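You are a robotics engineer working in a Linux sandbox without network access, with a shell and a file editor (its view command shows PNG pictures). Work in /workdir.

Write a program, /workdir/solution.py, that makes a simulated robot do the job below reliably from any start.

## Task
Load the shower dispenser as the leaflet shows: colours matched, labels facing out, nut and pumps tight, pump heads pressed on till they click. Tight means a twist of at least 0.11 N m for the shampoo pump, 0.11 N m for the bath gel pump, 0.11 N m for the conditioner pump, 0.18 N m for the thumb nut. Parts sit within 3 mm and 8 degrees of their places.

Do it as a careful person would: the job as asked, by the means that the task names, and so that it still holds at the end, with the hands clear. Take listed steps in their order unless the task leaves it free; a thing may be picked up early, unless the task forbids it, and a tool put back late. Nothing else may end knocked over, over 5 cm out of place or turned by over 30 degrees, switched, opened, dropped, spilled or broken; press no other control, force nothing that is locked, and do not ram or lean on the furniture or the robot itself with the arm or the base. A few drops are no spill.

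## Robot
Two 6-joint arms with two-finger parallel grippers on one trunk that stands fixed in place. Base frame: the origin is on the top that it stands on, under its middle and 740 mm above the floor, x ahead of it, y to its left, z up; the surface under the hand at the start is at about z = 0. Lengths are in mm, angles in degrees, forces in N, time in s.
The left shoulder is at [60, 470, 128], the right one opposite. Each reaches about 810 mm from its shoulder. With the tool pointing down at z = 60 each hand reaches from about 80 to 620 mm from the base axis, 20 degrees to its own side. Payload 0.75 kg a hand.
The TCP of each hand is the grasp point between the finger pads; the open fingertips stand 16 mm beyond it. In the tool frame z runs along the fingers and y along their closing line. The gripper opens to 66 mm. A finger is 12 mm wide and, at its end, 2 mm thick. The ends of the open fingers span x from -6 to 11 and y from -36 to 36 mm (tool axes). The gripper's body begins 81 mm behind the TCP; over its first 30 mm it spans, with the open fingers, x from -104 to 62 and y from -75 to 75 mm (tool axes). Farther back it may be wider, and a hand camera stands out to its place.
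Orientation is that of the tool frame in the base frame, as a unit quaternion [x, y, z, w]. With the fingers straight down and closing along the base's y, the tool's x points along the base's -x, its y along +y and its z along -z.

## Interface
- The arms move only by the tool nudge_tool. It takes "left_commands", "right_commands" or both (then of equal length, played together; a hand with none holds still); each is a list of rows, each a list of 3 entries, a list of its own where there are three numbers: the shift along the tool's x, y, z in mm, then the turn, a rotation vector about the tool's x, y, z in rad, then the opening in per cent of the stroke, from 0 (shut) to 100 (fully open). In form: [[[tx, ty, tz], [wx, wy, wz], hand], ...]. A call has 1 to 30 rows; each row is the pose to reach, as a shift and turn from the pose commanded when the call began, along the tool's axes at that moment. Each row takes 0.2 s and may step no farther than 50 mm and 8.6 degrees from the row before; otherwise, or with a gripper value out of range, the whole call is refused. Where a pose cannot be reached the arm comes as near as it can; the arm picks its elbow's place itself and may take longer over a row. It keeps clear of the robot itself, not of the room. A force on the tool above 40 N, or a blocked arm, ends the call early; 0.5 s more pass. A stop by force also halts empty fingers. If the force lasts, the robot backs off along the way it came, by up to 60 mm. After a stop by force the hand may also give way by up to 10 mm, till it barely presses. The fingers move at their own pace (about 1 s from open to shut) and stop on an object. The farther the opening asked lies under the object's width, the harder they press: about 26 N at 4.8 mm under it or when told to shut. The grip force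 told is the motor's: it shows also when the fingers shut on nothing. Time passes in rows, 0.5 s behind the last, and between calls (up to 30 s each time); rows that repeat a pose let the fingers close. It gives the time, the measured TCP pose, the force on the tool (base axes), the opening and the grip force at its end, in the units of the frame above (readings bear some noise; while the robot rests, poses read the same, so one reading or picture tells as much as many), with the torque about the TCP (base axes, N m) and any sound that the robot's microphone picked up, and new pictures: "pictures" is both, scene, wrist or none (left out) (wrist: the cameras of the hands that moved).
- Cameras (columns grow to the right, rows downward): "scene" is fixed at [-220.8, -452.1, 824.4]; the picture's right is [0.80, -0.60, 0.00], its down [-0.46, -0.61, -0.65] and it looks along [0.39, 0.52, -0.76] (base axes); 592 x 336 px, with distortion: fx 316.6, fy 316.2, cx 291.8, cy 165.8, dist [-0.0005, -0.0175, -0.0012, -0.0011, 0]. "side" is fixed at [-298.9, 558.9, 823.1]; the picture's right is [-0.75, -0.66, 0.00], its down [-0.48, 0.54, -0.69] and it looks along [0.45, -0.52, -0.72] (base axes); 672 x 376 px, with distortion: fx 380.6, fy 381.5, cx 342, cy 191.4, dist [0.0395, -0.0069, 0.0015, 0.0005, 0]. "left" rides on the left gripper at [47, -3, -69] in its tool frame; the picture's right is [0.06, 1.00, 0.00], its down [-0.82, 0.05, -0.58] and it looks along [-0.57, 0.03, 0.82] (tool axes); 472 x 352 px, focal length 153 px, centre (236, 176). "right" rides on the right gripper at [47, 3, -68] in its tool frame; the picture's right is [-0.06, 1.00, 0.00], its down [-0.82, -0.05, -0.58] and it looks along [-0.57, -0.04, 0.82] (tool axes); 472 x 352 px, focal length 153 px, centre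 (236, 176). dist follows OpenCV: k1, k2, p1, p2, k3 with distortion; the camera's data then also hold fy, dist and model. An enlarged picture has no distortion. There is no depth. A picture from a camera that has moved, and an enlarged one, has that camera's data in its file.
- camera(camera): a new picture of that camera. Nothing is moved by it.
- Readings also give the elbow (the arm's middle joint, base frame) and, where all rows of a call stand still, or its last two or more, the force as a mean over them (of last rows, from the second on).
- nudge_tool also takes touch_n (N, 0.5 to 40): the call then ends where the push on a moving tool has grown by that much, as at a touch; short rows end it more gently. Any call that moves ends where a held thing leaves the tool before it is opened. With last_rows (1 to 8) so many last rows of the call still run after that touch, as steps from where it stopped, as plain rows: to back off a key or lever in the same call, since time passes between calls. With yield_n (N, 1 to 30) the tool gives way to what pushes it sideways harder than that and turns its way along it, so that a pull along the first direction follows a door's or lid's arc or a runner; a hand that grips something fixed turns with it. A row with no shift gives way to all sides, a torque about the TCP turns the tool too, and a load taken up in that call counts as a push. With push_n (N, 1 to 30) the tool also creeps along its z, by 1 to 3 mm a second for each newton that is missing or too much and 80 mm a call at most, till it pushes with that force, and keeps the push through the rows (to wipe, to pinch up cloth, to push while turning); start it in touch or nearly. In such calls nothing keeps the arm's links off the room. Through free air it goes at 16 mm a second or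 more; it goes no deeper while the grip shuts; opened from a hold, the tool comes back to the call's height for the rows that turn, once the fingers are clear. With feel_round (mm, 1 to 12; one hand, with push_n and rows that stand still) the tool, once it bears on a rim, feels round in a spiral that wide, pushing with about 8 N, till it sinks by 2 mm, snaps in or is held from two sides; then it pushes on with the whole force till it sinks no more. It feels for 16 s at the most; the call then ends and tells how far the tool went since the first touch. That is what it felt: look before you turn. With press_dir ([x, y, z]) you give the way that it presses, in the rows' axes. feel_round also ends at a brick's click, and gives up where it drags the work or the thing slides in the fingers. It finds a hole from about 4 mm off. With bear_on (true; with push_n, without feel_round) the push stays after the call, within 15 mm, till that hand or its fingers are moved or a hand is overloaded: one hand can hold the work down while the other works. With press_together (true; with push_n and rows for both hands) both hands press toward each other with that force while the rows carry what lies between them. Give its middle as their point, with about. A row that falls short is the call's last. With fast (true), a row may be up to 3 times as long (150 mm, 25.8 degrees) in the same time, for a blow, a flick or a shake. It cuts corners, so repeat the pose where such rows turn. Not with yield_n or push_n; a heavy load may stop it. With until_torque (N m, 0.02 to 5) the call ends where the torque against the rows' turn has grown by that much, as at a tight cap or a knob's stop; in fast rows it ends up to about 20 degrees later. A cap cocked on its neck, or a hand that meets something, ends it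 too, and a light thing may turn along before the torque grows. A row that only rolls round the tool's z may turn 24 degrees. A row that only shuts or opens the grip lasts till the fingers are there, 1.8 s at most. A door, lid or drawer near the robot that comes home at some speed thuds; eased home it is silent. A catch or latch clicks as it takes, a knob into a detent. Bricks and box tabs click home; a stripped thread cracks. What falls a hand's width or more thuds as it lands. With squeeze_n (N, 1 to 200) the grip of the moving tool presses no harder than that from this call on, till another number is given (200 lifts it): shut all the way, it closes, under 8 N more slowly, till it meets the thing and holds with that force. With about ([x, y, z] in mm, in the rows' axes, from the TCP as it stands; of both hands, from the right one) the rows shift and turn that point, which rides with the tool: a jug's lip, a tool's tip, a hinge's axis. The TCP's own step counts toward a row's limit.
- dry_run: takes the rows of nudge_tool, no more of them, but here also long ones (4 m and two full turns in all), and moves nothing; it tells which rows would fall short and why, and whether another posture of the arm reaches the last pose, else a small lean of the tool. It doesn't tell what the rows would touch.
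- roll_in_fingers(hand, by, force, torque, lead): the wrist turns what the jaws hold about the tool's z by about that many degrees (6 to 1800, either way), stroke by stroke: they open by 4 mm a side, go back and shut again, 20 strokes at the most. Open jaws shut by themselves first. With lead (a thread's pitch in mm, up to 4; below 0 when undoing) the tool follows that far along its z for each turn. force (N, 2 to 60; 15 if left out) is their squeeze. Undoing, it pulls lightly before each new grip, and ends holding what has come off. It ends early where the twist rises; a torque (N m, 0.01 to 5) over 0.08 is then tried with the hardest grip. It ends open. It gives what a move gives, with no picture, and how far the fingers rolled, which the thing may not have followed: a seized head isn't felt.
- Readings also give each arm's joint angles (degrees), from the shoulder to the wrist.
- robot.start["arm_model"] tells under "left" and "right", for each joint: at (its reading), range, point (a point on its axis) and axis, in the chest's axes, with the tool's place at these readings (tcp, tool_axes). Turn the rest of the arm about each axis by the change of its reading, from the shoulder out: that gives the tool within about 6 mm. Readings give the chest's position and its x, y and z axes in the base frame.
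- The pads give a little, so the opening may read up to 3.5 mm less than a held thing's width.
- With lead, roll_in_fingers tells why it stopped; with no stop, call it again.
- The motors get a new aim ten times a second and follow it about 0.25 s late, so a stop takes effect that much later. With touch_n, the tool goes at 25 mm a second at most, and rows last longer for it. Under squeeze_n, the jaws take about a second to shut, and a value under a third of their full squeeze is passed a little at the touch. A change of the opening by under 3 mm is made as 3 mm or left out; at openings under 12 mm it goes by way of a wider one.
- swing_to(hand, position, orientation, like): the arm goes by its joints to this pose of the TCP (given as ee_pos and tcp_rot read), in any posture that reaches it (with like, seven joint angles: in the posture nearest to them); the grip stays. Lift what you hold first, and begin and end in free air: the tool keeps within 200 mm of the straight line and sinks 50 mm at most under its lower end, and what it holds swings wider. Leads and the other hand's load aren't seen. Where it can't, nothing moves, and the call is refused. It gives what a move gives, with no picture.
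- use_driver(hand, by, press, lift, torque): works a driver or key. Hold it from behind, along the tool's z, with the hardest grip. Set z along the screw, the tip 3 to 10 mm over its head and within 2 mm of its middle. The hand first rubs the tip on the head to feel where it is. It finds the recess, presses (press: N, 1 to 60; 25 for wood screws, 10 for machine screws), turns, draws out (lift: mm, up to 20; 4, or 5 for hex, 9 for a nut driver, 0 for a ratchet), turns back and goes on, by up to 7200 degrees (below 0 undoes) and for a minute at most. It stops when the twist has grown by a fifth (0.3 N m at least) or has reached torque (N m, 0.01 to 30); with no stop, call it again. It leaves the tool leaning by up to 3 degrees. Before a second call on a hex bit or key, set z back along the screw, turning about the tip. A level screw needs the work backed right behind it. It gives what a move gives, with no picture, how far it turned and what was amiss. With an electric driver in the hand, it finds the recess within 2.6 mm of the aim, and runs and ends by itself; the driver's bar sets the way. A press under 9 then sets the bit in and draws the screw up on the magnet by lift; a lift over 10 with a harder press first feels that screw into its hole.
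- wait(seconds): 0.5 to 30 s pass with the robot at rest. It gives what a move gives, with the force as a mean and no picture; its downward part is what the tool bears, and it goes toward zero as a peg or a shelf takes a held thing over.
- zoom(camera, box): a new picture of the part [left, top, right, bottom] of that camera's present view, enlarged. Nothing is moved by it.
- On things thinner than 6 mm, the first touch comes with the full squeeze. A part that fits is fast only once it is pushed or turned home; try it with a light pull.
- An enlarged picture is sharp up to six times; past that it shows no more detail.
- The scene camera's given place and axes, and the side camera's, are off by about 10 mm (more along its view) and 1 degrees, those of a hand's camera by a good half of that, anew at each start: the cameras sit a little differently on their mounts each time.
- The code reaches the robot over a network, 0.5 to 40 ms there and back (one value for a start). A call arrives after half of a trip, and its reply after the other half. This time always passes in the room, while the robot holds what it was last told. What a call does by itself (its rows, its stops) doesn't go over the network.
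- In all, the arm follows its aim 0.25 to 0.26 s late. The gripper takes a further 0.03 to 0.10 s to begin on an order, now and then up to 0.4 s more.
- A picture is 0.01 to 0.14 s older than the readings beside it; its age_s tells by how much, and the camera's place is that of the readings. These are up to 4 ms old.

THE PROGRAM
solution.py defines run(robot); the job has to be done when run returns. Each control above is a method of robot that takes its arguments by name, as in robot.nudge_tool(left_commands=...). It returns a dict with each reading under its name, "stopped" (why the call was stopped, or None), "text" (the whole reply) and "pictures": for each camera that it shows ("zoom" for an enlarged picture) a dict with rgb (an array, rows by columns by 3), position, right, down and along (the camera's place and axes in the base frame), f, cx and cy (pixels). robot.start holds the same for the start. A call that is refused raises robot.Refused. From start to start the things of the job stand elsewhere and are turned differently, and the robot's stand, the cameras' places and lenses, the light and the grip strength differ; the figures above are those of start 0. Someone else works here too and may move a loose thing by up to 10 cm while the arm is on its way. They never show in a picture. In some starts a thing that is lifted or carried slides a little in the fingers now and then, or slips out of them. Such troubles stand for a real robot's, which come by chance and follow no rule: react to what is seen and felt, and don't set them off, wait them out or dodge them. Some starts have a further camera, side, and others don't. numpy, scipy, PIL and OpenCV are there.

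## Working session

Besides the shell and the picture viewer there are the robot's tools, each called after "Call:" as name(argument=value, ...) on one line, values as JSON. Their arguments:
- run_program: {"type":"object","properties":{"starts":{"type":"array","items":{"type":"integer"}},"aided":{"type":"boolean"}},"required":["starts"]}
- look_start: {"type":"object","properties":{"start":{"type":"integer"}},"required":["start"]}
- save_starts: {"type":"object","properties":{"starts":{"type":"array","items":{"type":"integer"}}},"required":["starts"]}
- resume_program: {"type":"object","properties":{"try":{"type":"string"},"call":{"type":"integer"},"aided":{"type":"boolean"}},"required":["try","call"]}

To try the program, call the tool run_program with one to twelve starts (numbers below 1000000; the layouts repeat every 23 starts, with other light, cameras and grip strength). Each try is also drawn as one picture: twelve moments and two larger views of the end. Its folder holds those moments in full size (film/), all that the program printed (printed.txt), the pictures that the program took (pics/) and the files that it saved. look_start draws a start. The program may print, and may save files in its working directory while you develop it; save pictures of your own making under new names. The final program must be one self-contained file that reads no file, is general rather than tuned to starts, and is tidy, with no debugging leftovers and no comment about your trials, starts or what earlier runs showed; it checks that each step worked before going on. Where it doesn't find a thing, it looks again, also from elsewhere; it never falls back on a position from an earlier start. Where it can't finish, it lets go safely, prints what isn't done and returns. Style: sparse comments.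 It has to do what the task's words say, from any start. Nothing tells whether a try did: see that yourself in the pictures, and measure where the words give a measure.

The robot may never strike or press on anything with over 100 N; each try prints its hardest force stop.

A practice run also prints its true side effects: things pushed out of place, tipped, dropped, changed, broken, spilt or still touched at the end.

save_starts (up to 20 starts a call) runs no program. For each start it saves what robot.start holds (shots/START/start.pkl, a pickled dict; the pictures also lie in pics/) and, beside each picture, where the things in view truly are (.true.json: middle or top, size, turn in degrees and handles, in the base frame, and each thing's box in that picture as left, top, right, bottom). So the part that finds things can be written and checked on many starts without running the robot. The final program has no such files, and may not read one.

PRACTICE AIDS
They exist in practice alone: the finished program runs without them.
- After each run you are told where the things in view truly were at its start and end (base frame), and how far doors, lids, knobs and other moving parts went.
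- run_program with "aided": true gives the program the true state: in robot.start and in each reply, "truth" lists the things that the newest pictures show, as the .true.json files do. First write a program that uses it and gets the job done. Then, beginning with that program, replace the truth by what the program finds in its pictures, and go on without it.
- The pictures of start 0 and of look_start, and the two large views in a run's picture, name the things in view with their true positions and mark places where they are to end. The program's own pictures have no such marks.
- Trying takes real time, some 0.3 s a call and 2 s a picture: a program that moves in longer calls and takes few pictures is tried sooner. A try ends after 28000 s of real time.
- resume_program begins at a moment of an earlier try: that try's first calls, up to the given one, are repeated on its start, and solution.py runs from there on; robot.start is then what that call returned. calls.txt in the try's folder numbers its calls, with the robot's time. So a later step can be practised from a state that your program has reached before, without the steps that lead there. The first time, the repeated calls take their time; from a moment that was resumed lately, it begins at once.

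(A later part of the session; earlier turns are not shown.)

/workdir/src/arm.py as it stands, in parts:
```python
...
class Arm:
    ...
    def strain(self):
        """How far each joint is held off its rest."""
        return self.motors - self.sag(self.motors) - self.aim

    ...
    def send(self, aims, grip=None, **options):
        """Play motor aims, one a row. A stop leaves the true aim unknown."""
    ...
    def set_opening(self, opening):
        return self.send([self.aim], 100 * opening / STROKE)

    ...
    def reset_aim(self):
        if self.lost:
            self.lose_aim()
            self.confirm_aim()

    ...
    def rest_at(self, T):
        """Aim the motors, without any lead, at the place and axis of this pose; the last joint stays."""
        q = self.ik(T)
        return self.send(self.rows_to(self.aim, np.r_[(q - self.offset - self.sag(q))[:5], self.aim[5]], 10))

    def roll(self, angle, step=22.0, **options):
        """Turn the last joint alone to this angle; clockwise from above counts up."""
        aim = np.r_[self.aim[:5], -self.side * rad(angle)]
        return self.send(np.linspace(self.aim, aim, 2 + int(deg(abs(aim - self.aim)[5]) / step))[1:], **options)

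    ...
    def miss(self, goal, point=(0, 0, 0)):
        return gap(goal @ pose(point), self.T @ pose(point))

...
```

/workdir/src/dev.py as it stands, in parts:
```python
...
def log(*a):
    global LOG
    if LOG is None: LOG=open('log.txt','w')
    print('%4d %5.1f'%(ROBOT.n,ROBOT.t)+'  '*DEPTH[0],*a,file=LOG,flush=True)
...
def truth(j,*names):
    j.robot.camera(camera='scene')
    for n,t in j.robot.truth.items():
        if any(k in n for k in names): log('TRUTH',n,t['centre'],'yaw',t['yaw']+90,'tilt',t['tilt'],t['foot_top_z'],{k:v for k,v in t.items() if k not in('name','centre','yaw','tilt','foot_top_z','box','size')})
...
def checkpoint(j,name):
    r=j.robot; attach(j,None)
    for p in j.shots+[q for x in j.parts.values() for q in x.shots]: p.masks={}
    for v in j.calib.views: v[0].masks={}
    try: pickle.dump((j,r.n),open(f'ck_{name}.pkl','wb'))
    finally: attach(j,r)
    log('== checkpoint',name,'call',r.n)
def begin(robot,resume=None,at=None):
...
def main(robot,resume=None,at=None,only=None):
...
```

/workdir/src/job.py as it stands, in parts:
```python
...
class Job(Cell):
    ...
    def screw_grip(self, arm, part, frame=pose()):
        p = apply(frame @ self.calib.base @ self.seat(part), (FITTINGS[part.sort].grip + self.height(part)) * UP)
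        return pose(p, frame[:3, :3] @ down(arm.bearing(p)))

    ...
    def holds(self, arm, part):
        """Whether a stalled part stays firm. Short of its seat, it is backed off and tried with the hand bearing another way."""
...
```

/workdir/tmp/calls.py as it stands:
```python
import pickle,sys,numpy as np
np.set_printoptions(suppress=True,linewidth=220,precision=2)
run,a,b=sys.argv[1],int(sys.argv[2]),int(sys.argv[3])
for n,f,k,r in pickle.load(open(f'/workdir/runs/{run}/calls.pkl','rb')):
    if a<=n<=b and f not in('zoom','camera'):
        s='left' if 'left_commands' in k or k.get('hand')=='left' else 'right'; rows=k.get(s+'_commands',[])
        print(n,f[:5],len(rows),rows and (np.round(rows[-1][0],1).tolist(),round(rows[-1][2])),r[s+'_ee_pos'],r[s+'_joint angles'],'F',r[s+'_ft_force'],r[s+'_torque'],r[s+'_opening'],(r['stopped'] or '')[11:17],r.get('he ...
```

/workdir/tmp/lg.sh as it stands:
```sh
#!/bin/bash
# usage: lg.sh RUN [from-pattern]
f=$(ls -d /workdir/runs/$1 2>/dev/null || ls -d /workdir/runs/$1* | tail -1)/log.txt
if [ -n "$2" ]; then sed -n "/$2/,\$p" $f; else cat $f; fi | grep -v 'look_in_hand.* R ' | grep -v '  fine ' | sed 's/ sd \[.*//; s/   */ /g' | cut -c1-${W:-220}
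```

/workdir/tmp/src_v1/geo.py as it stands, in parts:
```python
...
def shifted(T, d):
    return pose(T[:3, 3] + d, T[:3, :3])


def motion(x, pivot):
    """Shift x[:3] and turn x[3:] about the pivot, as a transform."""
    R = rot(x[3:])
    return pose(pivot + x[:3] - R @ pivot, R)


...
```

```bash
cd /workdir; W=200 tmp/lg.sh 036_start4 '> screw bath gel pump' | grep -v 'fit#' | sed 's/stopped in row/row/; s/(right hand): //' | head -120 | cut -c1-150
```

```text
 593 553.5 > screw bath gel pump
 595 558.1 < go right T([156.1 -50.3 193.5] y-103 l180) q[77. 14. 78. 0. 88. -0.]
 599 560.0 < go right T([156.1 -50.3 160.5] y-103 l180) q[77. 15. 84. 0. 82. 0.]
 602 561.2 < settle True [-0.4 -0.2 -0.1 | -0.3 0.4 0.0]
 606 564.5 < settle True [0.2 -0.1 -0.3 | 0.6 -0.3 0.1]
 606 564.5 > stroke right bath gel pump
 607 565.7 < set_opening 39.0 -> 37.8 0N
 610 569.3 < set_opening 0.0 -> 30.0 25N
 612 575.4 note stroke 1.0 299.31 tq 0.03 tw 0.08 F [0.0, 0.0, -0.8] [159.0, -50.0, 92.0] [23.0, 161.0] 80.0 0
 613 576.1 > stroke right bath gel pump
 614 577.0 < set_opening 39.0 -> 39.0 0N
 617 582.0 < set_opening 0.0 -> 29.7 23N
 619 589.0 note stroke 1.0 598.59 tq 0.02 tw 0.08 F [1.6, 6.6, 2.4] [160.0, -50.0, 90.0] [21.0, 159.0] 142.0 0
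 620 589.7 > stroke right bath gel pump
 621 590.6 < set_opening 39.0 -> 38.7 0N
 624 595.6 < set_opening 0.0 -> 30.0 24N
 626 600.0 note stroke 1.0 897.9 tq 0.0 tw 0.07 F [0.4, 0.6, -0.2] [160.0, -50.0, 87.0] [18.0, 156.0] 204.0 0
 627 600.8 > stroke right bath gel pump
 628 601.7 < set_opening 39.0 -> 39.0 0N
 631 607.1 < set_opening 0.0 -> 30.0 24N
 633 608.7 ! nudge_tool row 3 the torque grew by the amount asked; the commanded pose is []
 633 608.7 note stroke 0.0 906.08 tq 0.03 tw -0.00 F [-0.2, -1.4, -0.6] [160.0, -50.0, 87.0] [18.0, 156.0] 199.0 0
 633 608.7 > holds right bath gel pump
 634 609.7 < set_opening 39.0 -> 39.6 0N
 638 613.3 < set_opening 0.0 -> 30.0 24N
 639 614.0 note bear -86.26 tq 0.08 tw 0.15 F [-1.2, -8.1, -0.8]
 640 614.7 note bear -82.26 tq 0.27 tw 0.32 F [-0.2, -7.3, 0.4]
 641 615.4 note bear -78.26 tq 0.34 tw 0.39 F [-1.0, -5.3, -0.2]
 645 618.5 note bear -90.07 tq 0.26 tw 0.28 F [-1.8, -14.4, 0.4]
 646 619.2 note bear -86.07 tq 0.28 tw 0.28 F [-1.1, -13.4, -0.6]
 650 622.5 note bear -96.39 tq 0.01 tw 0.07 F [2.9, 13.1, 4.6]
 651 623.3 note bear -92.39 tq -0.01 tw 0.04 F [1.1, 7.3, -0.2]
 652 624.0 note bear -88.39 tq 0.07 tw 0.08 F [0.8, 6.4, -0.2]
 653 624.7 note bear -84.39 tq 0.09 tw 0.07 F [1.2, 6.4, -0.5]
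 654 625.5 note bear -80.39 tq 0.02 tw 0.07 F [1.4, 7.4, -0.6]
 655 626.2 note bear -76.39 tq 0.02 tw 0.08 F [0.8, 7.8, 0.1]
 656 626.9 note bear -72.39 tq 0.0 tw 0.03 F [2.4, 11.4, 0.1]
 657 627.6 note bear -68.39 tq 0.05 tw 0.11 F [0.8, 9.8, 0.0]
 658 628.4 note bear -64.39 tq 0.07 tw 0.11 F [2.3, 8.4, -0.2]
 659 629.1 note bear -60.39 tq 0.03 tw 0.06 F [2.0, 10.3, 0.4]
 660 629.8 note bear -56.39 tq 0.06 tw 0.08 F [2.6, 12.3, 1.6]
 661 630.5 note bear -52.39 tq 0.07 tw 0.05 F [1.2, 10.2, 0.0]
 662 631.3 < holds False
 662 631.3 > stroke right bath gel pump
 663 632.2 < set_opening 39.0 -> 39.0 0N
 666 635.4 < set_opening 0.0 -> 30.0 24N
 668 637.0 ! nudge_tool row 3 the torque grew by the amount asked; the commanded pose is []
 668 637.0 note stroke 0.0 947.25 tq 0.0 tw -0.00 F [0.1, -2.0, -0.1] [160.0, -50.0, 87.0] [18.0, 156.0] 181.0 0
 668 637.0 > holds right bath gel pump
 669 637.9 < set_opening 39.0 -> 39.6 0N
 673 641.4 < set_opening 0.0 -> 29.7 24N
 674 642.1 note bear -86.03 tq 0.13 tw 0.14 F [-0.6, 1.1, 4.0]
 675 642.9 note bear -82.03 tq 0.35 tw 0.37 F [0.4, -3.6, 1.2]
 676 643.6 note bear -78.03 tq 0.53 tw 0.52 F [1.4, -5.7, 0.5]
 680 646.7 note bear -92.87 tq 0.52 tw 0.57 F [-0.7, -13.2, -1.4]
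 681 647.4 note bear -88.87 tq 0.39 tw 0.47 F [-0.3, -14.7, 0.1]
 685 650.8 note bear -100.6 tq 0.02 tw 0.06 F [2.4, 9.9, 3.0]
 686 651.5 note bear -96.6 tq 0.03 tw 0.11 F [3.1, 13.0, 1.8]
 687 652.3 note bear -92.6 tq 0.02 tw 0.10 F [0.9, 7.1, -0.1]
 688 653.0 note bear -88.6 tq 0.04 tw 0.07 F [1.9, 10.7, -0.2]
 689 653.7 note bear -84.6 tq 0.01 tw 0.07 F [1.6, 8.1, -0.1]
 690 654.5 note bear -80.6 tq 0.05 tw 0.03 F [1.8, 12.9, 4.8]
 691 655.2 note bear -76.6 tq 0.05 tw 0.08 F [1.0, 8.8, 1.7]
 692 655.9 note bear -72.6 tq 0.05 tw 0.04 F [0.7, 8.4, 0.9]
 693 656.6 note bear -68.6 tq 0.04 tw 0.09 F [2.4, 13.4, 3.9]
 694 657.4 note bear -64.6 tq 0.01 tw 0.04 F [1.9, 8.3, 0.4]
 695 658.1 note bear -60.6 tq 0.04 tw 0.06 F [2.0, 8.5, -0.8]
 696 658.8 note bear -56.6 tq 0.07 tw 0.09 F [0.7, 11.5, 1.1]
 697 659.5 < holds False
 697 659.5 > stroke right bath gel pump
 698 660.5 < set_opening 39.0 -> 39.6 0N
 701 663.8 < set_opening 0.0 -> 29.7 24N
 703 665.7 ! nudge_tool row 4 the torque grew by the amount asked; the commanded pose is []
 703 665.7 note stroke 0.0 1004.27 tq -0.01 tw -0.00 F [0.1, -0.9, -0.2] [160.0, -50.0, 87.0] [18.0, 156.0] 145.0 0
 703 665.7 > holds right bath gel pump
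 704 666.6 < set_opening 39.0 -> 39.0 0N
 708 669.9 < set_opening 0.0 -> 30.0 24N
 709 670.6 note bear -86.19 tq 0.05 tw 0.11 F [-0.1, -4.6, 0.0]
 710 671.4 note bear -82.19 tq 0.25 tw 0.28 F [0.2, -5.0, -0.3]
 711 672.1 note bear -78.19 tq 0.25 tw 0.22 F [0.7, -5.9, -0.2]
 715 675.3 note bear -89.5 tq 0.4 tw 0.39 F [0.6, -10.6, -0.1]
 716 676.0 note bear -85.5 tq 0.47 tw 0.47 F [0.8, -14.6, 0.2]
 720 679.4 note bear -100.15 tq 0.49 tw 0.54 F [2.4, 6.9, 1.0]
 721 680.4 note bear -96.15 tq 0.43 tw 0.45 F [3.2, 11.3, 4.0]
 725 683.6 note bear -108.61 tq 0.28 tw 0.22 F [0.2, -8.6, 2.0]
 726 684.5 note bear -104.61 tq 0.34 tw 0.34 F [-0.9, -15.0, -1.2]
 727 685.4 < set_opening 39.0 -> 39.6 0N
 730 688.2 < set_opening 0.0 -> 29.7 24N
 731 688.9 note bear -46.59 tq 0.2 tw 0.19 F [2.8, 10.7, 2.7]
 732 689.6 note bear -42.59 tq 0.24 tw 0.25 F [1.7, 9.3, 1.9]
 733 690.4 note bear -38.59 tq 0.46 tw 0.47 F [2.6, 10.1, 3.7]
 737 693.4 note bear -50.4 tq -0.02 tw 0.08 F [0.6, 12.0, 4.4]
 738 694.3 note bear -46.4 tq 0.06 tw 0.09 F [-1.0, 4.7, 0.7]
 739 695.0 note bear -42.4 tq 0.04 tw 0.10 F [0.9, 11.8, 2.0]
 740 695.8 note bear -38.4 tq 0.06 tw 0.10 F [0.5, 6.8, 0.6]
 741 696.6 note bear -34.4 tq 0.0 tw 0.07 F [0.4, 9.4, -0.1]
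 742 697.4 note bear -30.4 tq 0.04 tw 0.15 F [-1.2, 2.8, 0.2]
 743 698.1 note bear -26.4 tq 0.05 tw 0.08 F [-1.1, 6.3, -0.3]
 744 699.0 note bear -22.4 tq 0.03 tw 0.07 F [0.4, 7.4, 0.7]
 745 700.0 note bear -18.4 tq 0.07 tw 0.06 F [0.5, 7.8, -0.5]
 746 700.7 note bear -14.4 tq 0.06 tw 0.07 F [-0.5, 3.7, 0.5]
 747 701.4 note bear -10.4 tq 0.05 tw 0.10 F [0.4, 7.7, 0.3]
 748 702.2 note bear -6.4 tq 0.04 tw 0.08 F [1.0, 7.6, 0.7]
 749 703.0 < holds False
 749 703.0 > stroke right bath gel pump
 750 703.9 < set_opening 39.0 -> 39.3 0N
 753 707.5 < set_opening 0.0 -> 29.4 24N
 755 709.1 ! nudge_tool row 2 the torque grew by the amount asked; the commanded pose is []
 755 709.1 note stroke 0.0 1042.25 tq -0.08 tw -0.00 F [0.7, 1.0, 0.6] [160.0, -50.0, 87.0] [18.0, 156.0] 165.0 0
 755 709.1 > holds right bath gel pump
 756 710.0 < set_opening 39.0 -> 39.3 0N
 760 713.5 < set_opening 0.0 -> 30.0 24N
 761 714.2 note bear -86.21 tq 0.03 tw 0.09 F [0.0, -4.9, -0.1]
 762 715.0 note bear -82.21 tq -0.01 tw 0.04 F [-0.7, -0.7, 0.1]
 763 715.7 note bear -78.21 tq 0.03 tw 0.01 F [-0.6, -5.6, 0.3]
 764 716.4 note bear -74.21 tq 0.05 tw 0.10 F [-1.2, -6.0, 0.4]
 765 717.2 note bear -70.21 tq 0.04 tw 0.03 F [-0.2, -1.7, -0.2]
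 766 717.9 note bear -66.21 tq 0.03 tw 0.06 F [0.6, -0.5, 0.5]
 767 718.6 note bear -62.21 tq 0.02 tw 0.03 F [-0.2, -2.1, 0.1]
 768 719.3 note bear -58.21 tq 0.03 tw 0.05 F [0.2, -0.8, 0.4]
```

```bash
cd /workdir; python tmp/calls.py 036_start4 606 662 | cut -c1-190; cat > solution.py <<'E'
import sys; sys.path.insert(0,'/workdir/src')
import dev
from dev import *
dev.SAVE=0; dev.FINELOG=False
_s=Job.stroke
class Stop(BaseException): pass
def stroke(j,arm,part):
    if part.turned>590: checkpoint(j,'s%d'%part.turned)
    if part.turned>890: raise Stop
    return _s(j,arm,part)
Job.stroke=stroke
def run(robot):
    try: main(robot,resume='/workdir/runs/036_start4/ck_pump_green.pkl')
    except Stop: pass
E
```

```text
606 nudge 1 ([-0.4, 0.1, 2.8], 62) [158.5, -44.4, 145.0] [78.1, 17.0, 0.0, 83.2, -2.5, 80.7, 2.0] F [-0.7, -6.0, -0.5] [-0.33, -0.01, -0.01] 40.8  
607 nudge 1 ([0.0, 0.0, 0.0], 59) [159.0, -44.2, 144.9] [78.1, 17.0, 0.0, 83.2, -2.7, 80.7, 2.0] F [-1.5, -5.8, 0.7] [-0.29, 0.13, 0.03] 37.8  
608 nudge 1 ([1.6, -0.3, -3.8], 59) [159.4, -42.9, 144.3] [78.1, 17.0, 0.0, 83.3, -2.7, 80.2, 2.0] F [1.4, 8.8, 3.4] [-0.22, 0.17, -0.02] 37.8  
609 nudge 7 ([0.0, 0.0, 0.0], 59) [159.6, -43.6, 143.1] [78.1, 17.0, 0.0, 83.6, -2.8, 79.9, -149.5] F [2.8, 10.7, 1.4] [-0.26, 0.13, -0.02] 37.8  
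610 nudge 1 ([0.0, 0.0, 0.0], 0) [159.8, -43.8, 143.0] [78.1, 17.0, 0.0, 83.7, -2.8, 79.8, -149.8] F [1.4, 3.1, 0.0] [0.15, -0.09, 0.0] 30.0  
611 nudge 1 ([-0.1, -0.1, 3.5], 0) [160.0, -43.6, 142.9] [78.1, 16.9, 0.0, 83.7, -2.8, 79.7, -149.8] F [2.6, 9.5, 6.8] [-0.41, 0.12, -0.03] 30.0  
612 nudge 16 ([0.0, 0.0, 0.0], 0) [158.3, -44.7, 140.4] [78.2, 16.7, 0.0, 84.5, -2.7, 79.1, 149.5] F [0.0, 0.0, -0.8] [-0.15, 0.13, 0.03] 30.0  
613 nudge 1 ([-0.0, 0.0, -1.0], 0) [158.3, -44.7, 140.4] [78.2, 16.7, 0.0, 84.5, -2.7, 79.1, 149.7] F [-0.1, -5.0, 0.7] [0.3, 0.07, 0.05] 30.0  
614 nudge 1 ([0.0, 0.0, 0.0], 59) [158.2, -44.6, 140.5] [78.2, 16.7, 0.0, 84.5, -2.7, 79.1, 149.9] F [-0.7, -3.6, -3.2] [0.21, -0.08, 0.07] 39.0  
615 nudge 1 ([0.0, 0.0, 0.0], 59) [158.2, -44.6, 140.6] [78.2, 16.7, 0.0, 84.5, -2.7, 79.1, 149.9] F [-0.8, -4.3, -2.5] [0.2, -0.09, 0.05] 39.0  
616 nudge 14 ([0.0, 0.0, 0.0], 59) [158.6, -43.9, 142.1] [78.2, 16.7, 0.0, 84.2, -2.8, 79.3, -149.7] F [0.9, 3.5, 0.4] [-0.29, 0.01, 0.0] 39.0  
617 nudge 1 ([0.0, 0.0, 0.0], 0) [160.4, -44.6, 141.9] [77.9, 16.7, 0.0, 84.2, -2.7, 79.3, -149.8] F [-0.2, 1.7, -0.7] [-0.07, -0.02, -0.04] 29.7  
618 nudge 1 ([-0.1, -0.2, 3.5], 0) [160.8, -43.7, 142.1] [78.0, 16.7, 0.0, 84.2, -2.8, 79.0, -149.8] F [1.1, 0.3, 3.7] [-0.15, 0.19, 0.0] 29.7  
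619 nudge 16 ([0.0, 0.0, 0.0], 0) [158.6, -44.4, 139.3] [78.2, 16.6, 0.0, 84.8, -2.7, 78.6, 149.5] F [1.6, 6.6, 2.4] [-0.31, 0.05, 0.02] 29.7  
620 nudge 1 ([-0.0, 0.0, -1.0], 0) [158.6, -44.4, 139.3] [78.2, 16.6, 0.0, 84.8, -2.7, 78.6, 149.7] F [0.9, 6.3, 1.7] [-0.29, 0.03, 0.06] 29.7  
621 nudge 1 ([0.0, 0.0, 0.0], 59) [159.0, -44.5, 139.3] [78.2, 16.6, 0.0, 84.8, -2.9, 78.6, 150.2] F [0.5, 1.2, -0.1] [0.11, 0.02, 0.0] 38.7  
622 nudge 1 ([0.0, 0.0, 0.0], 59) [159.0, -44.5, 139.3] [78.2, 16.6, 0.0, 84.8, -2.9, 78.6, 150.2] F [0.0, 0.2, -0.1] [0.07, 0.02, 0.0] 38.7  
623 nudge 14 ([0.0, 0.0, 0.0], 59) [158.6, -45.0, 139.6] [78.2, 16.6, 0.0, 84.8, -2.8, 78.8, -149.4] F [-1.1, -6.3, -3.4] [0.2, -0.08, 0.03] 38.7  
624 nudge 1 ([0.0, 0.0, 0.0], 0) [159.8, -45.2, 139.9] [78.0, 16.6, 0.0, 84.7, -2.8, 78.8, -149.8] F [-0.3, -5.6, 0.1] [0.02, -0.06, -0.03] 30.0  
625 nudge 1 ([-0.1, -0.2, 3.5], 0) [159.9, -44.9, 139.8] [78.0, 16.6, 0.0, 84.8, -2.8, 78.7, -149.8] F [1.6, 5.3, 7.6] [-0.46, 0.09, -0.07] 30.0  
626 nudge 16 ([0.0, 0.0, 0.0], 0) [159.3, -45.3, 137.2] [78.1, 16.6, 0.0, 85.3, -2.8, 78.3, 149.5] F [0.4, 0.6, -0.2] [-0.34, 0.06, 0.0] 30.0  
627 nudge 1 ([-0.0, 0.0, -1.0], 0) [159.3, -45.3, 137.2] [78.1, 16.6, 0.0, 85.3, -2.8, 78.3, 149.6] F [0.4, 1.0, 0.6] [-0.27, -0.01, 0.02] 30.0  
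628 nudge 1 ([0.0, 0.0, 0.0], 59) [159.2, -45.3, 137.2] [78.1, 16.6, 0.0, 85.3, -2.8, 78.2, 149.9] F [-0.8, 0.4, 0.4] [-0.27, -0.06, 0.02] 39.0  
629 nudge 1 ([0.0, 0.0, 0.0], 59) [159.2, -45.2, 137.2] [78.1, 16.6, 0.0, 85.3, -2.8, 78.2, 149.9] F [-0.5, 0.0, 0.2] [-0.26, -0.01, 0.01] 39.0  
630 nudge 14 ([0.0, 0.0, 0.0], 59) [158.6, -45.0, 137.7] [78.3, 16.6, 0.0, 85.2, -2.9, 78.3, -149.6] F [-0.2, 0.8, -0.7] [0.02, 0.07, 0.01] 39.0  
631 nudge 1 ([0.0, 0.0, 0.0], 0) [159.6, -45.5, 137.5] [78.0, 16.6, 0.0, 85.3, -2.9, 78.2, -150.1] F [1.9, 6.3, 2.8] [-0.25, -0.03, -0.01] 30.0  
632 nudge 1 ([-0.1, -0.2, 3.5], 0) [159.7, -45.2, 137.5] [78.0, 16.6, 0.0, 85.3, -2.9, 78.1, -150.1] F [2.1, 7.2, 7.4] [-0.4, 0.0, 0.01] 30.0  
633 nudge 10 ([0.0, 0.0, 0.0], 0) [159.9, -45.5, 137.1] [78.0, 16.6, 0.0, 85.3, -2.9, 78.1, -141.9] F [-0.2, -1.4, -0.6] [0.25, -0.13, 0.03] 29.4 row 3  
634 nudge 1 ([0.0, 0.0, 0.0], 59) [160.9, -45.9, 137.2] [78.0, 16.6, 0.0, 85.3, -3.0, 78.1, -142.2] F [0.2, -0.4, -0.5] [0.04, 0.05, -0.02] 39.6  
635 swing 0 [] [160.8, -45.9, 137.2] [78.0, 16.6, 0.0, 85.3, -3.0, 78.1, -142.3] F [-0.6, -3.0, -2.6] [0.31, -0.04, -0.03] 39.6  
636 nudge 1 ([-0.9, -2.6, -0.1], 59) [160.2, -45.4, 137.2] [78.1, 16.6, 0.0, 85.3, -3.0, 78.2, -142.3] F [1.2, -1.0, -1.7] [0.1, -0.08, 0.04] 39.6  
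637 nudge 3 ([0.0, 0.0, 0.0], 59) [159.0, -45.3, 138.5] [78.1, 16.6, 0.0, 85.1, -2.8, 78.5, -90.4] F [-1.0, -2.3, 0.2] [-0.23, -0.01, 0.0] 39.6  
638 nudge 1 ([0.0, 0.0, 0.0], 0) [159.0, -45.2, 138.5] [78.1, 16.6, 0.0, 85.1, -2.8, 78.5, -90.3] F [0.0, 0.9, 4.9] [-0.17, -0.07, 0.0] 30.0  
639 nudge 1 ([0.0, 0.0, 0.0], 0) [159.0, -45.2, 138.5] [78.1, 16.6, 0.0, 85.1, -2.8, 78.5, -87.2] F [-1.2, -8.1, -0.8] [0.06, -0.08, 0.08] 30.0  
640 nudge 1 ([0.0, 0.0, 0.0], 0) [159.2, -45.3, 138.5] [78.1, 16.6, 0.0, 85.0, -2.8, 78.5, -84.3] F [-0.2, -7.3, 0.4] [0.23, -0.02, 0.27] 30.0  
641 nudge 1 ([0.0, -0.0, -0.0], 0) [159.2, -45.4, 138.5] [78.1, 16.6, 0.0, 85.0, -2.8, 78.5, -80.8] F [-1.0, -5.3, -0.2] [0.28, 0.01, 0.34] 30.0  
642 nudge 2 ([0.0, 0.0, 0.0], 0) [159.3, -45.4, 138.6] [78.1, 16.6, 0.0, 85.0, -2.8, 78.6, -101.4] F [-1.7, -5.8, 1.6] [0.19, -0.08, -0.12] 30.0  
643 nudge 1 ([-4.4, -4.2, -0.2], 0) [159.4, -45.4, 138.6] [78.1, 16.6, 0.0, 85.0, -2.8, 78.6, -101.8] F [-2.8, -13.9, -0.1] [0.22, -0.02, -0.18] 30.0  
644 nudge 1 ([0.0, 0.0, 0.0], 0) [159.2, -44.9, 138.6] [78.3, 16.8, 0.0, 84.7, -3.1, 78.9, -94.1] F [1.1, -11.6, -1.0] [0.08, 0.13, 0.15] 30.0  
645 nudge 1 ([0.0, 0.0, 0.0], 0) [159.0, -44.4, 138.7] [78.3, 16.8, 0.0, 84.7, -3.1, 78.9, -91.9] F [-1.8, -14.4, 0.4] [0.17, -0.24, 0.26] 30.0  
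646 nudge 1 ([0.0, -0.0, -0.0], 0) [159.0, -44.3, 138.6] [78.3, 16.9, 0.0, 84.6, -3.1, 78.9, -87.9] F [-1.1, -13.4, -0.6] [0.04, -0.2, 0.28] 30.0  
647 nudge 2 ([-0.0, 0.0, 0.0], 0) [159.0, -44.3, 138.8] [78.3, 16.9, 0.0, 84.6, -3.1, 79.0, -111.0] F [-1.9, -15.0, 0.6] [0.31, 0.03, -0.05] 30.0  
648 nudge 2 ([3.1, 10.8, 0.3], 0) [158.4, -46.0, 138.5] [78.3, 16.1, 0.0, 85.7, -3.0, 77.9, -111.5] F [2.9, 13.3, 6.4] [-0.3, 0.03, -0.06] 30.0  
649 nudge 1 ([0.0, 0.0, 0.0], 0) [158.4, -46.2, 138.4] [78.2, 15.9, 0.0, 86.1, -2.9, 77.4, -100.4] F [2.1, 15.1, 6.1] [-0.51, 0.1, 0.0] 30.0  
650 nudge 1 ([0.0, 0.0, 0.0], 0) [158.5, -46.2, 138.4] [78.2, 15.9, 0.0, 86.1, -2.9, 77.4, -96.8] F [2.9, 13.1, 4.6] [-0.51, 0.06, 0.01] 30.0  
651 nudge 1 ([0.0, 0.0, -0.0], 0) [158.5, -46.2, 138.3] [78.2, 15.9, 0.0, 86.1, -2.9, 77.4, -92.7] F [1.1, 7.3, -0.2] [-0.26, 0.03, -0.01] 30.0  
652 nudge 1 ([0.0, 0.0, 0.0], 0) [158.5, -46.2, 138.3] [78.2, 15.9, 0.0, 86.1, -2.9, 77.4, -88.9] F [0.8, 6.4, -0.2] [-0.33, 0.05, 0.07] 30.0  
653 nudge 1 ([0.0, 0.0, 0.0], 0) [158.5, -46.2, 138.3] [78.2, 15.9, 0.0, 86.1, -2.9, 77.4, -84.8] F [1.2, 6.4, -0.5] [-0.38, 0.06, 0.09] 30.0  
654 nudge 1 ([0.0, 0.0, 0.0], 0) [158.5, -46.2, 138.2] [78.2, 15.9, 0.0, 86.1, -2.9, 77.4, -80.9] F [1.4, 7.4, -0.6] [-0.39, 0.07, 0.02] 30.0  
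655 nudge 1 ([0.0, 0.0, 0.0], 0) [158.5, -46.2, 138.2] [78.2, 15.9, 0.0, 86.1, -2.9, 77.4, -76.9] F [0.8, 7.8, 0.1] [-0.45, 0.06, 0.02] 30.0  
656 nudge 1 ([0.0, 0.0, 0.0], 0) [158.5, -46.1, 138.2] [78.2, 15.9, 0.0, 86.1, -2.9, 77.3, -72.6] F [2.4, 11.4, 0.1] [-0.49, 0.09, 0.0] 30.0  
657 nudge 1 ([0.0, 0.0, 0.0], 0) [158.5, -46.1, 138.1] [78.2, 15.9, 0.0, 86.1, -2.9, 77.3, -69.1] F [0.8, 9.8, 0.0] [-0.4, 0.07, 0.05] 30.0  
658 nudge 1 ([0.0, 0.0, 0.0], 0) [158.5, -46.1, 138.1] [78.2, 15.9, 0.0, 86.1, -2.9, 77.3, -65.1] F [2.3, 8.4, -0.2] [-0.37, 0.09, 0.07] 30.0  
659 nudge 1 ([0.0, 0.0, 0.0], 0) [158.5, -46.1, 138.1] [78.2, 15.9, 0.0, 86.2, -2.9, 77.3, -60.8] F [2.0, 10.3, 0.4] [-0.4, 0.16, 0.03] 30.0  
660 nudge 1 ([0.0, 0.0, 0.0], 0) [158.5, -46.1, 138.0] [78.2, 15.9, 0.0, 86.2, -2.9, 77.3, -56.9] F [2.6, 12.3, 1.6] [-0.49, 0.17, 0.06] 30.0  
661 nudge 1 ([0.0, 0.0, 0.0], 0) [158.6, -46.1, 138.0] [78.2, 15.9, 0.0, 86.2, -2.9, 77.3, -52.7] F [1.2, 10.2, 0.0] [-0.34, 0.17, 0.07] 30.0  
662 nudge 1 ([-4.9, -3.4, -0.1], 0) [158.7, -46.0, 138.0] [78.2, 16.2, 0.0, 85.7, -2.9, 77.9, -52.4] F [-2.3, -11.3, -0.1] [0.44, -0.11, 0.06] 30.0  
```

Call:
resume_program(try="runs/036_start4", call=533, aided=true)

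```text
start 4: the program ran to its end; ended at 610 s after 117 calls; force stops 0; side effects: hk pump b is still touched; picture: runs/037_start4/film.png
truly, at the start (base frame, mm): square shampoo bottle middle [302.0, 197.0, 63.0], turned -95.0 degrees; square bath gel bottle middle [179.0, 120.0, 63.0], turned -82.0 degrees; square conditioner bottle middle [215.0, 323.0, 63.0], turned -94.0 degrees; locking yoke middle [63.0, 221.0, 17.0], turned -64.0 degrees; thumb nut middle [60.0, -104.0, 8.0], turned -63.0 degrees; shampoo pump middle [220.0, -382.0, 79.0], turned -90.0 degrees; bath gel pump middle [220.0, -258.0, 79.0], turned -90.0 degrees; conditioner pump middle [220.0, -320.0, 79.0], turned -90.0 degrees; shampoo pump head middle [91.0, -293.0, 11.0], turned -69.0 degrees; bath gel pump head middle [5.0, -343.0, 11.0], turned -61.0 degrees; conditioner pump head middle [125.0, -193.0, 11.0], turned -118.0 degrees; leaflet middle [457.0, -84.0, 133.0], turned -75.0 degrees
truly, at the end (base frame, mm): square shampoo bottle middle [160.0, 10.0, 71.0], turned -92.0 degrees; square bath gel bottle middle [160.0, -50.0, 71.0], turned -92.0 degrees; square conditioner bottle middle [160.0, -110.0, 71.0], turned -90.0 degrees; locking yoke middle [182.0, -49.0, 116.0], turned -90.0 degrees; thumb nut middle [212.0, -50.0, 126.0], turned 113.0 degrees; shampoo pump middle [160.0, 10.0, 85.0], turned -120.0 degrees; bath gel pump middle [160.0, -50.0, 87.0], turned 121.0 degrees; conditioner pump middle [220.0, -320.0, 79.0], turned -90.0 degrees; shampoo pump head middle [91.0, -293.0, 11.0], turned -69.0 degrees; bath gel pump head middle [5.0, -343.0, 11.0], turned -61.0 degrees; conditioner pump head middle [125.0, -193.0, 11.0], turned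 -118.0 degrees; leaflet middle [457.0, -84.0, 133.0], turned -75.0 degrees
```

```bash
cd /workdir; grep checkpoint runs/037_start4/log.txt; cat > tmp/exp_head.py <<'E'
import sys; sys.path.insert(0,'/workdir/src')
import dev
from dev import *
dev.SAVE=0; dev.FINELOG=False
def setup(robot,ck,name='bath gel pump',key=('pump','orange')):
    j=begin(robot,ck); arm=j.active; part=j.parts[key]
    _r=Arm.read
    def read(s,reply):
        _r(s,reply); t=[t for n,t in j.robot.truth.items() if n==name]; b=[t for n,t in j.robot.truth.items() if n=='square '+name[:-4]+'bottle']
        log('   r%.1f tw %.2f z %.1f op %.1f F%s'%(s.rolled,s.twist,s.T[2,3],s.opening,reply[s.name+'_ft_force']),t and (t[0]['yaw']+90,t[0]['centre'],t[0]['tilt']),b and (b[0]['yaw']+90,b[0]['centre'],b[0]['tilt']))
    Arm.read=read
    return j,arm,part
E
cat > solution.py <<'E'
exec(open('/workdir/tmp/exp_head.py').read())
def run(robot):
    j,arm,part=setup(robot,'/workdir/runs/037_start4/ck_s897.pkl')
    went=j.stroke(arm,part)
    if not went: j.holds(arm,part); j.stroke(arm,part)
E
```

```text
 643 596.4         == checkpoint s598 call 643
 650 609.5         == checkpoint s897 call 650
```

Call:
resume_program(try="runs/037_start4", call=650, aided=true)

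```text
start 4: the program ran to its end; ended at 646 s after 41 calls; force stops 0; side effects: hk pump b is still touched; picture: runs/038_start4/film.png
truly, at the start (base frame, mm): square shampoo bottle middle [302.0, 197.0, 63.0], turned -95.0 degrees; square bath gel bottle middle [179.0, 120.0, 63.0], turned -82.0 degrees; square conditioner bottle middle [215.0, 323.0, 63.0], turned -94.0 degrees; locking yoke middle [63.0, 221.0, 17.0], turned -64.0 degrees; thumb nut middle [60.0, -104.0, 8.0], turned -63.0 degrees; shampoo pump middle [220.0, -382.0, 79.0], turned -90.0 degrees; bath gel pump middle [220.0, -258.0, 79.0], turned -90.0 degrees; conditioner pump middle [220.0, -320.0, 79.0], turned -90.0 degrees; shampoo pump head middle [91.0, -293.0, 11.0], turned -69.0 degrees; bath gel pump head middle [5.0, -343.0, 11.0], turned -61.0 degrees; conditioner pump head middle [125.0, -193.0, 11.0], turned -118.0 degrees; leaflet middle [457.0, -84.0, 133.0], turned -75.0 degrees
truly, at the end (base frame, mm): square shampoo bottle middle [160.0, 10.0, 71.0], turned -92.0 degrees; square bath gel bottle middle [160.0, -50.0, 71.0], turned -88.0 degrees; square conditioner bottle middle [160.0, -110.0, 71.0], turned -90.0 degrees; locking yoke middle [182.0, -49.0, 116.0], turned -89.0 degrees; thumb nut middle [212.0, -50.0, 126.0], turned 113.0 degrees; shampoo pump middle [160.0, 10.0, 85.0], turned -120.0 degrees; bath gel pump middle [160.0, -50.0, 87.0], turned 53.0 degrees; conditioner pump middle [220.0, -320.0, 79.0], turned -90.0 degrees; shampoo pump head middle [91.0, -293.0, 11.0], turned -69.0 degrees; bath gel pump head middle [5.0, -343.0, 11.0], turned -61.0 degrees; conditioner pump head middle [125.0, -193.0, 11.0], turned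 -118.0 degrees; leaflet middle [457.0, -84.0, 133.0], turned -75.0 degrees
```

```bash
cd /workdir; W=170 tmp/lg.sh 038_start4 | grep -v 'note\|set_op'
```

```text
 650 0.0 > stroke right bath gel pump
 651 610.5 r149.7 tw 0.04 z 142.4 op 39.6 F[-0.7, -2.5, -0.1] (211.0, [160.0, -50.0, 87.0], 0) (-3.0, [160.0, -50.0, 71.0], 0)
 652 611.2 r149.7 tw 0.04 z 142.5 op 39.6 F[0.1, -2.2, -0.4] (211.0, [160.0, -50.0, 87.0], 0) (-3.0, [160.0, -50.0, 71.0], 0)
 653 614.6 r-149.6 tw 47.04 z 142.5 op 39.6 F[1.2, 8.0, 2.2] (211.0, [160.0, -50.0, 87.0], 0) (-3.0, [160.0, -50.0, 71.0], 0)
 654 615.5 r-149.8 tw -0.04 z 142.4 op 29.7 F[1.2, 1.6, 0.9] (211.0, [160.0, -50.0, 87.0], 0) (-2.0, [160.0, -50.0, 71.0], 0)
 655 616.2 r-149.8 tw -0.04 z 142.3 op 29.7 F[2.2, 5.1, 9.3] (211.0, [160.0, -50.0, 87.0], 0) (-2.0, [160.0, -50.0, 71.0], 0)
 656 617.5 ! nudge_tool stopped in row 3 (right hand): the torque grew by the amount asked; the commanded pose is []
 656 617.5 r-116.4 tw -5.28 z 142.1 op 29.7 F[-0.5, -3.5, -0.2] (191.0, [160.0, -50.0, 87.0], 0) (3.0, [160.0, -50.0, 71.0], 0)
 656 617.5 > holds right bath gel pump
 657 618.9 r-117.5 tw 0.18 z 142.1 op 38.7 F[0.3, 1.5, 0.5] (190.0, [160.0, -50.0, 87.0], 0) (3.0, [160.0, -50.0, 71.0], 0)
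 658 619.6 r-117.6 tw 0.02 z 142.1 op 38.7 F[0.3, 2.1, 0.3] (190.0, [160.0, -50.0, 87.0], 0) (3.0, [160.0, -50.0, 71.0], 0)
 659 620.3 r-117.6 tw 0.02 z 142.2 op 38.7 F[-1.3, -4.6, -0.5] (190.0, [160.0, -50.0, 87.0], 0) (3.0, [160.0, -50.0, 71.0], 0)
 660 621.3 r-90.5 tw -4.24 z 142.3 op 38.7 F[-1.0, -6.6, -1.9] (190.0, [160.0, -50.0, 87.0], 0) (3.0, [160.0, -50.0, 71.0], 0)
 661 622.2 r-90.1 tw 0.02 z 142.3 op 29.7 F[-0.5, -3.1, -0.1] (190.0, [160.0, -50.0, 87.0], 0) (2.0, [160.0, -50.0, 71.0], 0)
 662 622.9 r-86.6 tw -0.54 z 142.3 op 29.7 F[-0.7, -4.0, 0.5] (187.0, [160.0, -50.0, 87.0], 0) (-1.0, [160.0, -50.0, 71.0], 0)
 663 623.6 r-84.9 tw -0.20 z 142.2 op 29.7 F[-1.0, -7.3, 1.3] (185.0, [160.0, -50.0, 87.0], 0) (-3.0, [160.0, -50.0, 71.0], 0)
 664 624.4 r-80.4 tw -0.27 z 142.3 op 30.0 F[-0.5, -7.8, -0.8] (185.0, [160.0, -50.0, 87.0], 0) (-3.0, [160.0, -50.0, 71.0], 0)
 665 625.3 r-101.0 tw 3.59 z 142.4 op 30.0 F[-1.4, -4.5, -0.6] (206.0, [160.0, -50.0, 87.0], 0) (3.0, [160.0, -50.0, 71.0], 0)
 666 626.0 r-101.2 tw -0.19 z 142.2 op 30.0 F[-2.5, -17.4, -0.2] (206.0, [160.0, -50.0, 87.0], 0) (3.0, [160.0, -50.0, 71.0], 0)
 667 626.8 r-94.1 tw -1.30 z 142.2 op 30.0 F[0.6, -10.1, -0.6] (199.0, [159.0, -49.0, 87.0], 0) (0.0, [159.0, -49.0, 71.0], 0)
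 668 627.5 r-91.8 tw -0.09 z 142.3 op 30.0 F[-0.3, -15.4, 0.5] (196.0, [159.0, -49.0, 87.0], 0) (-1.0, [159.0, -49.0, 71.0], 0)
 669 628.2 r-87.9 tw -0.35 z 142.2 op 30.0 F[0.9, -5.5, 2.2] (193.0, [159.0, -49.0, 87.0], 0) (-1.0, [159.0, -49.0, 71.0], 0)
 670 629.1 r-111.0 tw 3.91 z 142.4 op 30.0 F[-0.9, -8.8, -0.1] (216.0, [160.0, -49.0, 87.0], 0) (0.0, [160.0, -49.0, 71.0], 0)
 671 630.1 r-111.7 tw -0.03 z 142.6 op 30.0 F[3.1, 16.3, 4.2] (216.0, [159.0, -50.0, 87.0], 0) (0.0, [159.0, -50.0, 71.0], 0)
 672 630.8 r-100.7 tw -1.76 z 142.4 op 30.0 F[2.0, 16.5, 4.8] (205.0, [159.0, -50.0, 87.0], 0) (0.0, [159.0, -50.0, 71.0], 0)
 673 631.5 r-97.5 tw -0.37 z 142.4 op 30.0 F[2.8, 10.9, 0.9] (202.0, [159.0, -50.0, 87.0], 0) (0.0, [159.0, -50.0, 71.0], 0)
 674 632.2 r-93.3 tw -0.54 z 142.3 op 30.0 F[0.6, 6.4, -0.5] (198.0, [159.0, -50.0, 87.0], 0) (0.0, [159.0, -50.0, 71.0], 0)
 675 633.0 r-89.3 tw -0.53 z 142.3 op 30.0 F[1.2, 11.1, -0.3] (194.0, [159.0, -50.0, 87.0], 0) (0.0, [159.0, -50.0, 71.0], 0)
 676 633.7 r-85.1 tw -0.57 z 142.3 op 30.0 F[0.6, 7.1, -0.8] (189.0, [159.0, -50.0, 87.0], 0) (0.0, [159.0, -50.0, 71.0], 0)
 677 634.4 r-81.1 tw -0.57 z 142.2 op 30.0 F[1.5, 8.4, -0.1] (185.0, [159.0, -50.0, 87.0], 0) (1.0, [159.0, -50.0, 71.0], 0)
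 678 635.4 r-77.2 tw -0.55 z 142.2 op 30.0 F[1.9, 10.0, -0.1] (182.0, [159.0, -50.0, 87.0], 0) (1.0, [159.0, -50.0, 71.0], 0)
 679 636.1 r-73.0 tw -0.58 z 142.2 op 30.0 F[2.1, 11.8, 1.4] (177.0, [159.0, -50.0, 87.0], 0) (1.0, [159.0, -50.0, 71.0], 0)
 680 636.8 r-69.2 tw -0.55 z 142.1 op 30.0 F[2.1, 11.3, 1.0] (174.0, [159.0, -50.0, 87.0], 0) (1.0, [159.0, -50.0, 71.0], 0)
 681 637.5 r-64.9 tw -0.59 z 142.1 op 30.0 F[3.3, 15.4, 1.8] (169.0, [159.0, -50.0, 87.0], 0) (1.0, [159.0, -50.0, 71.0], 0)
 682 638.2 r-61.0 tw -0.58 z 141.9 op 30.0 F[3.5, 15.6, 4.3] (165.0, [159.0, -50.0, 87.0], 0) (1.0, [159.0, -50.0, 71.0], 0)
 683 639.0 r-56.9 tw -0.59 z 141.9 op 30.0 F[1.9, 8.5, 0.3] (161.0, [159.0, -50.0, 87.0], 0) (1.0, [159.0, -50.0, 71.0], 0)
 684 639.7 r-53.1 tw -0.57 z 141.9 op 30.0 F[1.9, 12.5, 0.5] (157.0, [159.0, -50.0, 87.0], 0) (1.0, [159.0, -50.0, 71.0], 0)
 685 640.4 r-52.7 tw 0.00 z 141.9 op 30.0 F[-0.9, -8.9, -1.4] (157.0, [159.0, -51.0, 87.0], 0) (0.0, [159.0, -51.0, 71.0], 0)
 685 640.4 < holds False
 685 640.4 > stroke right bath gel pump
 686 641.3 r-52.7 tw 0.00 z 143.2 op 39.0 F[-1.9, -10.4, -3.5] (157.0, [159.0, -50.0, 87.0], 0) (0.0, [159.0, -51.0, 71.0], 0)
 687 642.1 r-52.7 tw -0.00 z 143.1 op 39.0 F[-3.2, -9.8, -2.4] (157.0, [159.0, -50.0, 87.0], 0) (0.0, [159.0, -51.0, 71.0], 0)
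 688 643.6 r-149.7 tw 15.23 z 142.5 op 39.0 F[-2.2, -8.6, -1.0] (157.0, [159.0, -50.0, 87.0], 0) (0.0, [159.0, -51.0, 71.0], 0)
 689 644.5 r-149.9 tw -0.02 z 142.5 op 29.7 F[-1.4, -5.6, 1.4] (157.0, [159.0, -50.0, 87.0], 0) (0.0, [159.0, -50.0, 71.0], 0)
 690 645.2 r-149.9 tw -0.02 z 142.5 op 29.7 F[-1.4, -4.8, 5.6] (157.0, [159.0, -50.0, 87.0], 0) (0.0, [159.0, -50.0, 71.0], 0)
 691 646.5 ! nudge_tool stopped in row 4 (right hand): the torque grew by the amount asked; the commanded pose is []
 691 646.5 r-115.2 tw -5.47 z 142.1 op 29.1 F[0.7, -1.2, -5.5] (143.0, [160.0, -50.0, 87.0], 0) (2.0, [160.0, -50.0, 71.0], 0)
```

```bash
cd /workdir; cat > solution.py <<'E'
exec(open('/workdir/tmp/exp_head.py').read())
def run(robot):
    j=begin(robot,'/workdir/runs/037_start4/ck_s897.pkl'); arm=j.active; part=j.parts['pump','orange']
    def tr():
        t=j.robot.truth; return t['bath gel pump']['yaw']+90,t['square bath gel bottle']['yaw']+90
    def test(name,d=(0,0,0),tilt=(0,0),angle=-150,pre=False,sq=None):
        grip=j.screw_grip(arm,part,arm.drift); G2=motion(np.r_[d,rad(tilt),0],grip[:3,3])@grip
        arm.set_opening(39); arm.reset_aim(); arm.rest_at(G2 if pre else grip); arm.roll(angle)
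        if sq: arm.send([arm.aim],0,squeeze_n=sq); arm.send([arm.aim]*3)
        else: arm.send([arm.aim],0,squeeze_n=200)
        arm.rest_at(G2); y0=tr(); tw=[]
        for k in range(1,7): arm.roll(angle+5*k); tw.append(arm.twist)
        y1=tr(); F=arm.reply['right_ft_force']; M=arm.reply['right_torque']; st=deg(arm.strain())
        back=(y0[0]-y1[0])%360; back=back if back<180 else 0
        arm.roll(arm.rolled-back-1.0)
        log(name,np.round(tw,2),y0,y1,'F',F,'M',M,'strain',st,'miss',G(arm.miss(grip)))
    test('plain'); test('down',(0,0,-3.5)); test('up',(0,0,4))
    for d in (4,0,0),(-4,0,0),(0,4,0),(0,-4,0): test('side%s'%(d,),d)
    for t in (1.5,0),(-1.5,0),(0,1.5),(0,-1.5): test('tilt%s'%(t,),tilt=t,pre=True)
    for a in -105,-60,-15,30,75: test('angle%d'%a,angle=a)
    test('soft',sq=10); test('plain')
    arm.roll(-150); arm.set_opening(39); arm.roll(150); arm.set_opening(0); arm.rest_at(shifted(arm.T,2*UP)); arm.roll(-30); part.turned-=180; log('unscrewed 180')
    test('plain'); test('down',(0,0,-3.5))
    for d in (4,0,0),(-4,0,0),(0,4,0),(0,-4,0): test('side%s'%(d,),d)
E
```

```text
(no output)
```

Call:
resume_program(try="runs/037_start4", call=650, aided=true)

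```text
start 4: the program ran to its end; ended at 855 s after 295 calls; force stops 0; side effects: hk pump b is still touched; picture: runs/039_start4/film.png
truly, at the start (base frame, mm): square shampoo bottle middle [302.0, 197.0, 63.0], turned -95.0 degrees; square bath gel bottle middle [179.0, 120.0, 63.0], turned -82.0 degrees; square conditioner bottle middle [215.0, 323.0, 63.0], turned -94.0 degrees; locking yoke middle [63.0, 221.0, 17.0], turned -64.0 degrees; thumb nut middle [60.0, -104.0, 8.0], turned -63.0 degrees; shampoo pump middle [220.0, -382.0, 79.0], turned -90.0 degrees; bath gel pump middle [220.0, -258.0, 79.0], turned -90.0 degrees; conditioner pump middle [220.0, -320.0, 79.0], turned -90.0 degrees; shampoo pump head middle [91.0, -293.0, 11.0], turned -69.0 degrees; bath gel pump head middle [5.0, -343.0, 11.0], turned -61.0 degrees; conditioner pump head middle [125.0, -193.0, 11.0], turned -118.0 degrees; leaflet middle [457.0, -84.0, 133.0], turned -75.0 degrees
truly, at the end (base frame, mm): square shampoo bottle middle [160.0, 10.0, 71.0], turned -92.0 degrees; square bath gel bottle middle [160.0, -50.0, 71.0], turned -91.0 degrees; square conditioner bottle middle [160.0, -110.0, 71.0], turned -90.0 degrees; locking yoke middle [182.0, -49.0, 116.0], turned -89.0 degrees; thumb nut middle [212.0, -50.0, 126.0], turned 113.0 degrees; shampoo pump middle [160.0, 10.0, 85.0], turned -119.0 degrees; bath gel pump middle [160.0, -50.0, 89.0], turned -49.0 degrees; conditioner pump middle [220.0, -320.0, 79.0], turned -90.0 degrees; shampoo pump head middle [91.0, -293.0, 11.0], turned -69.0 degrees; bath gel pump head middle [5.0, -343.0, 11.0], turned -61.0 degrees; conditioner pump head middle [125.0, -193.0, 11.0], turned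 -118.0 degrees; leaflet middle [457.0, -84.0, 133.0], turned -75.0 degrees
```

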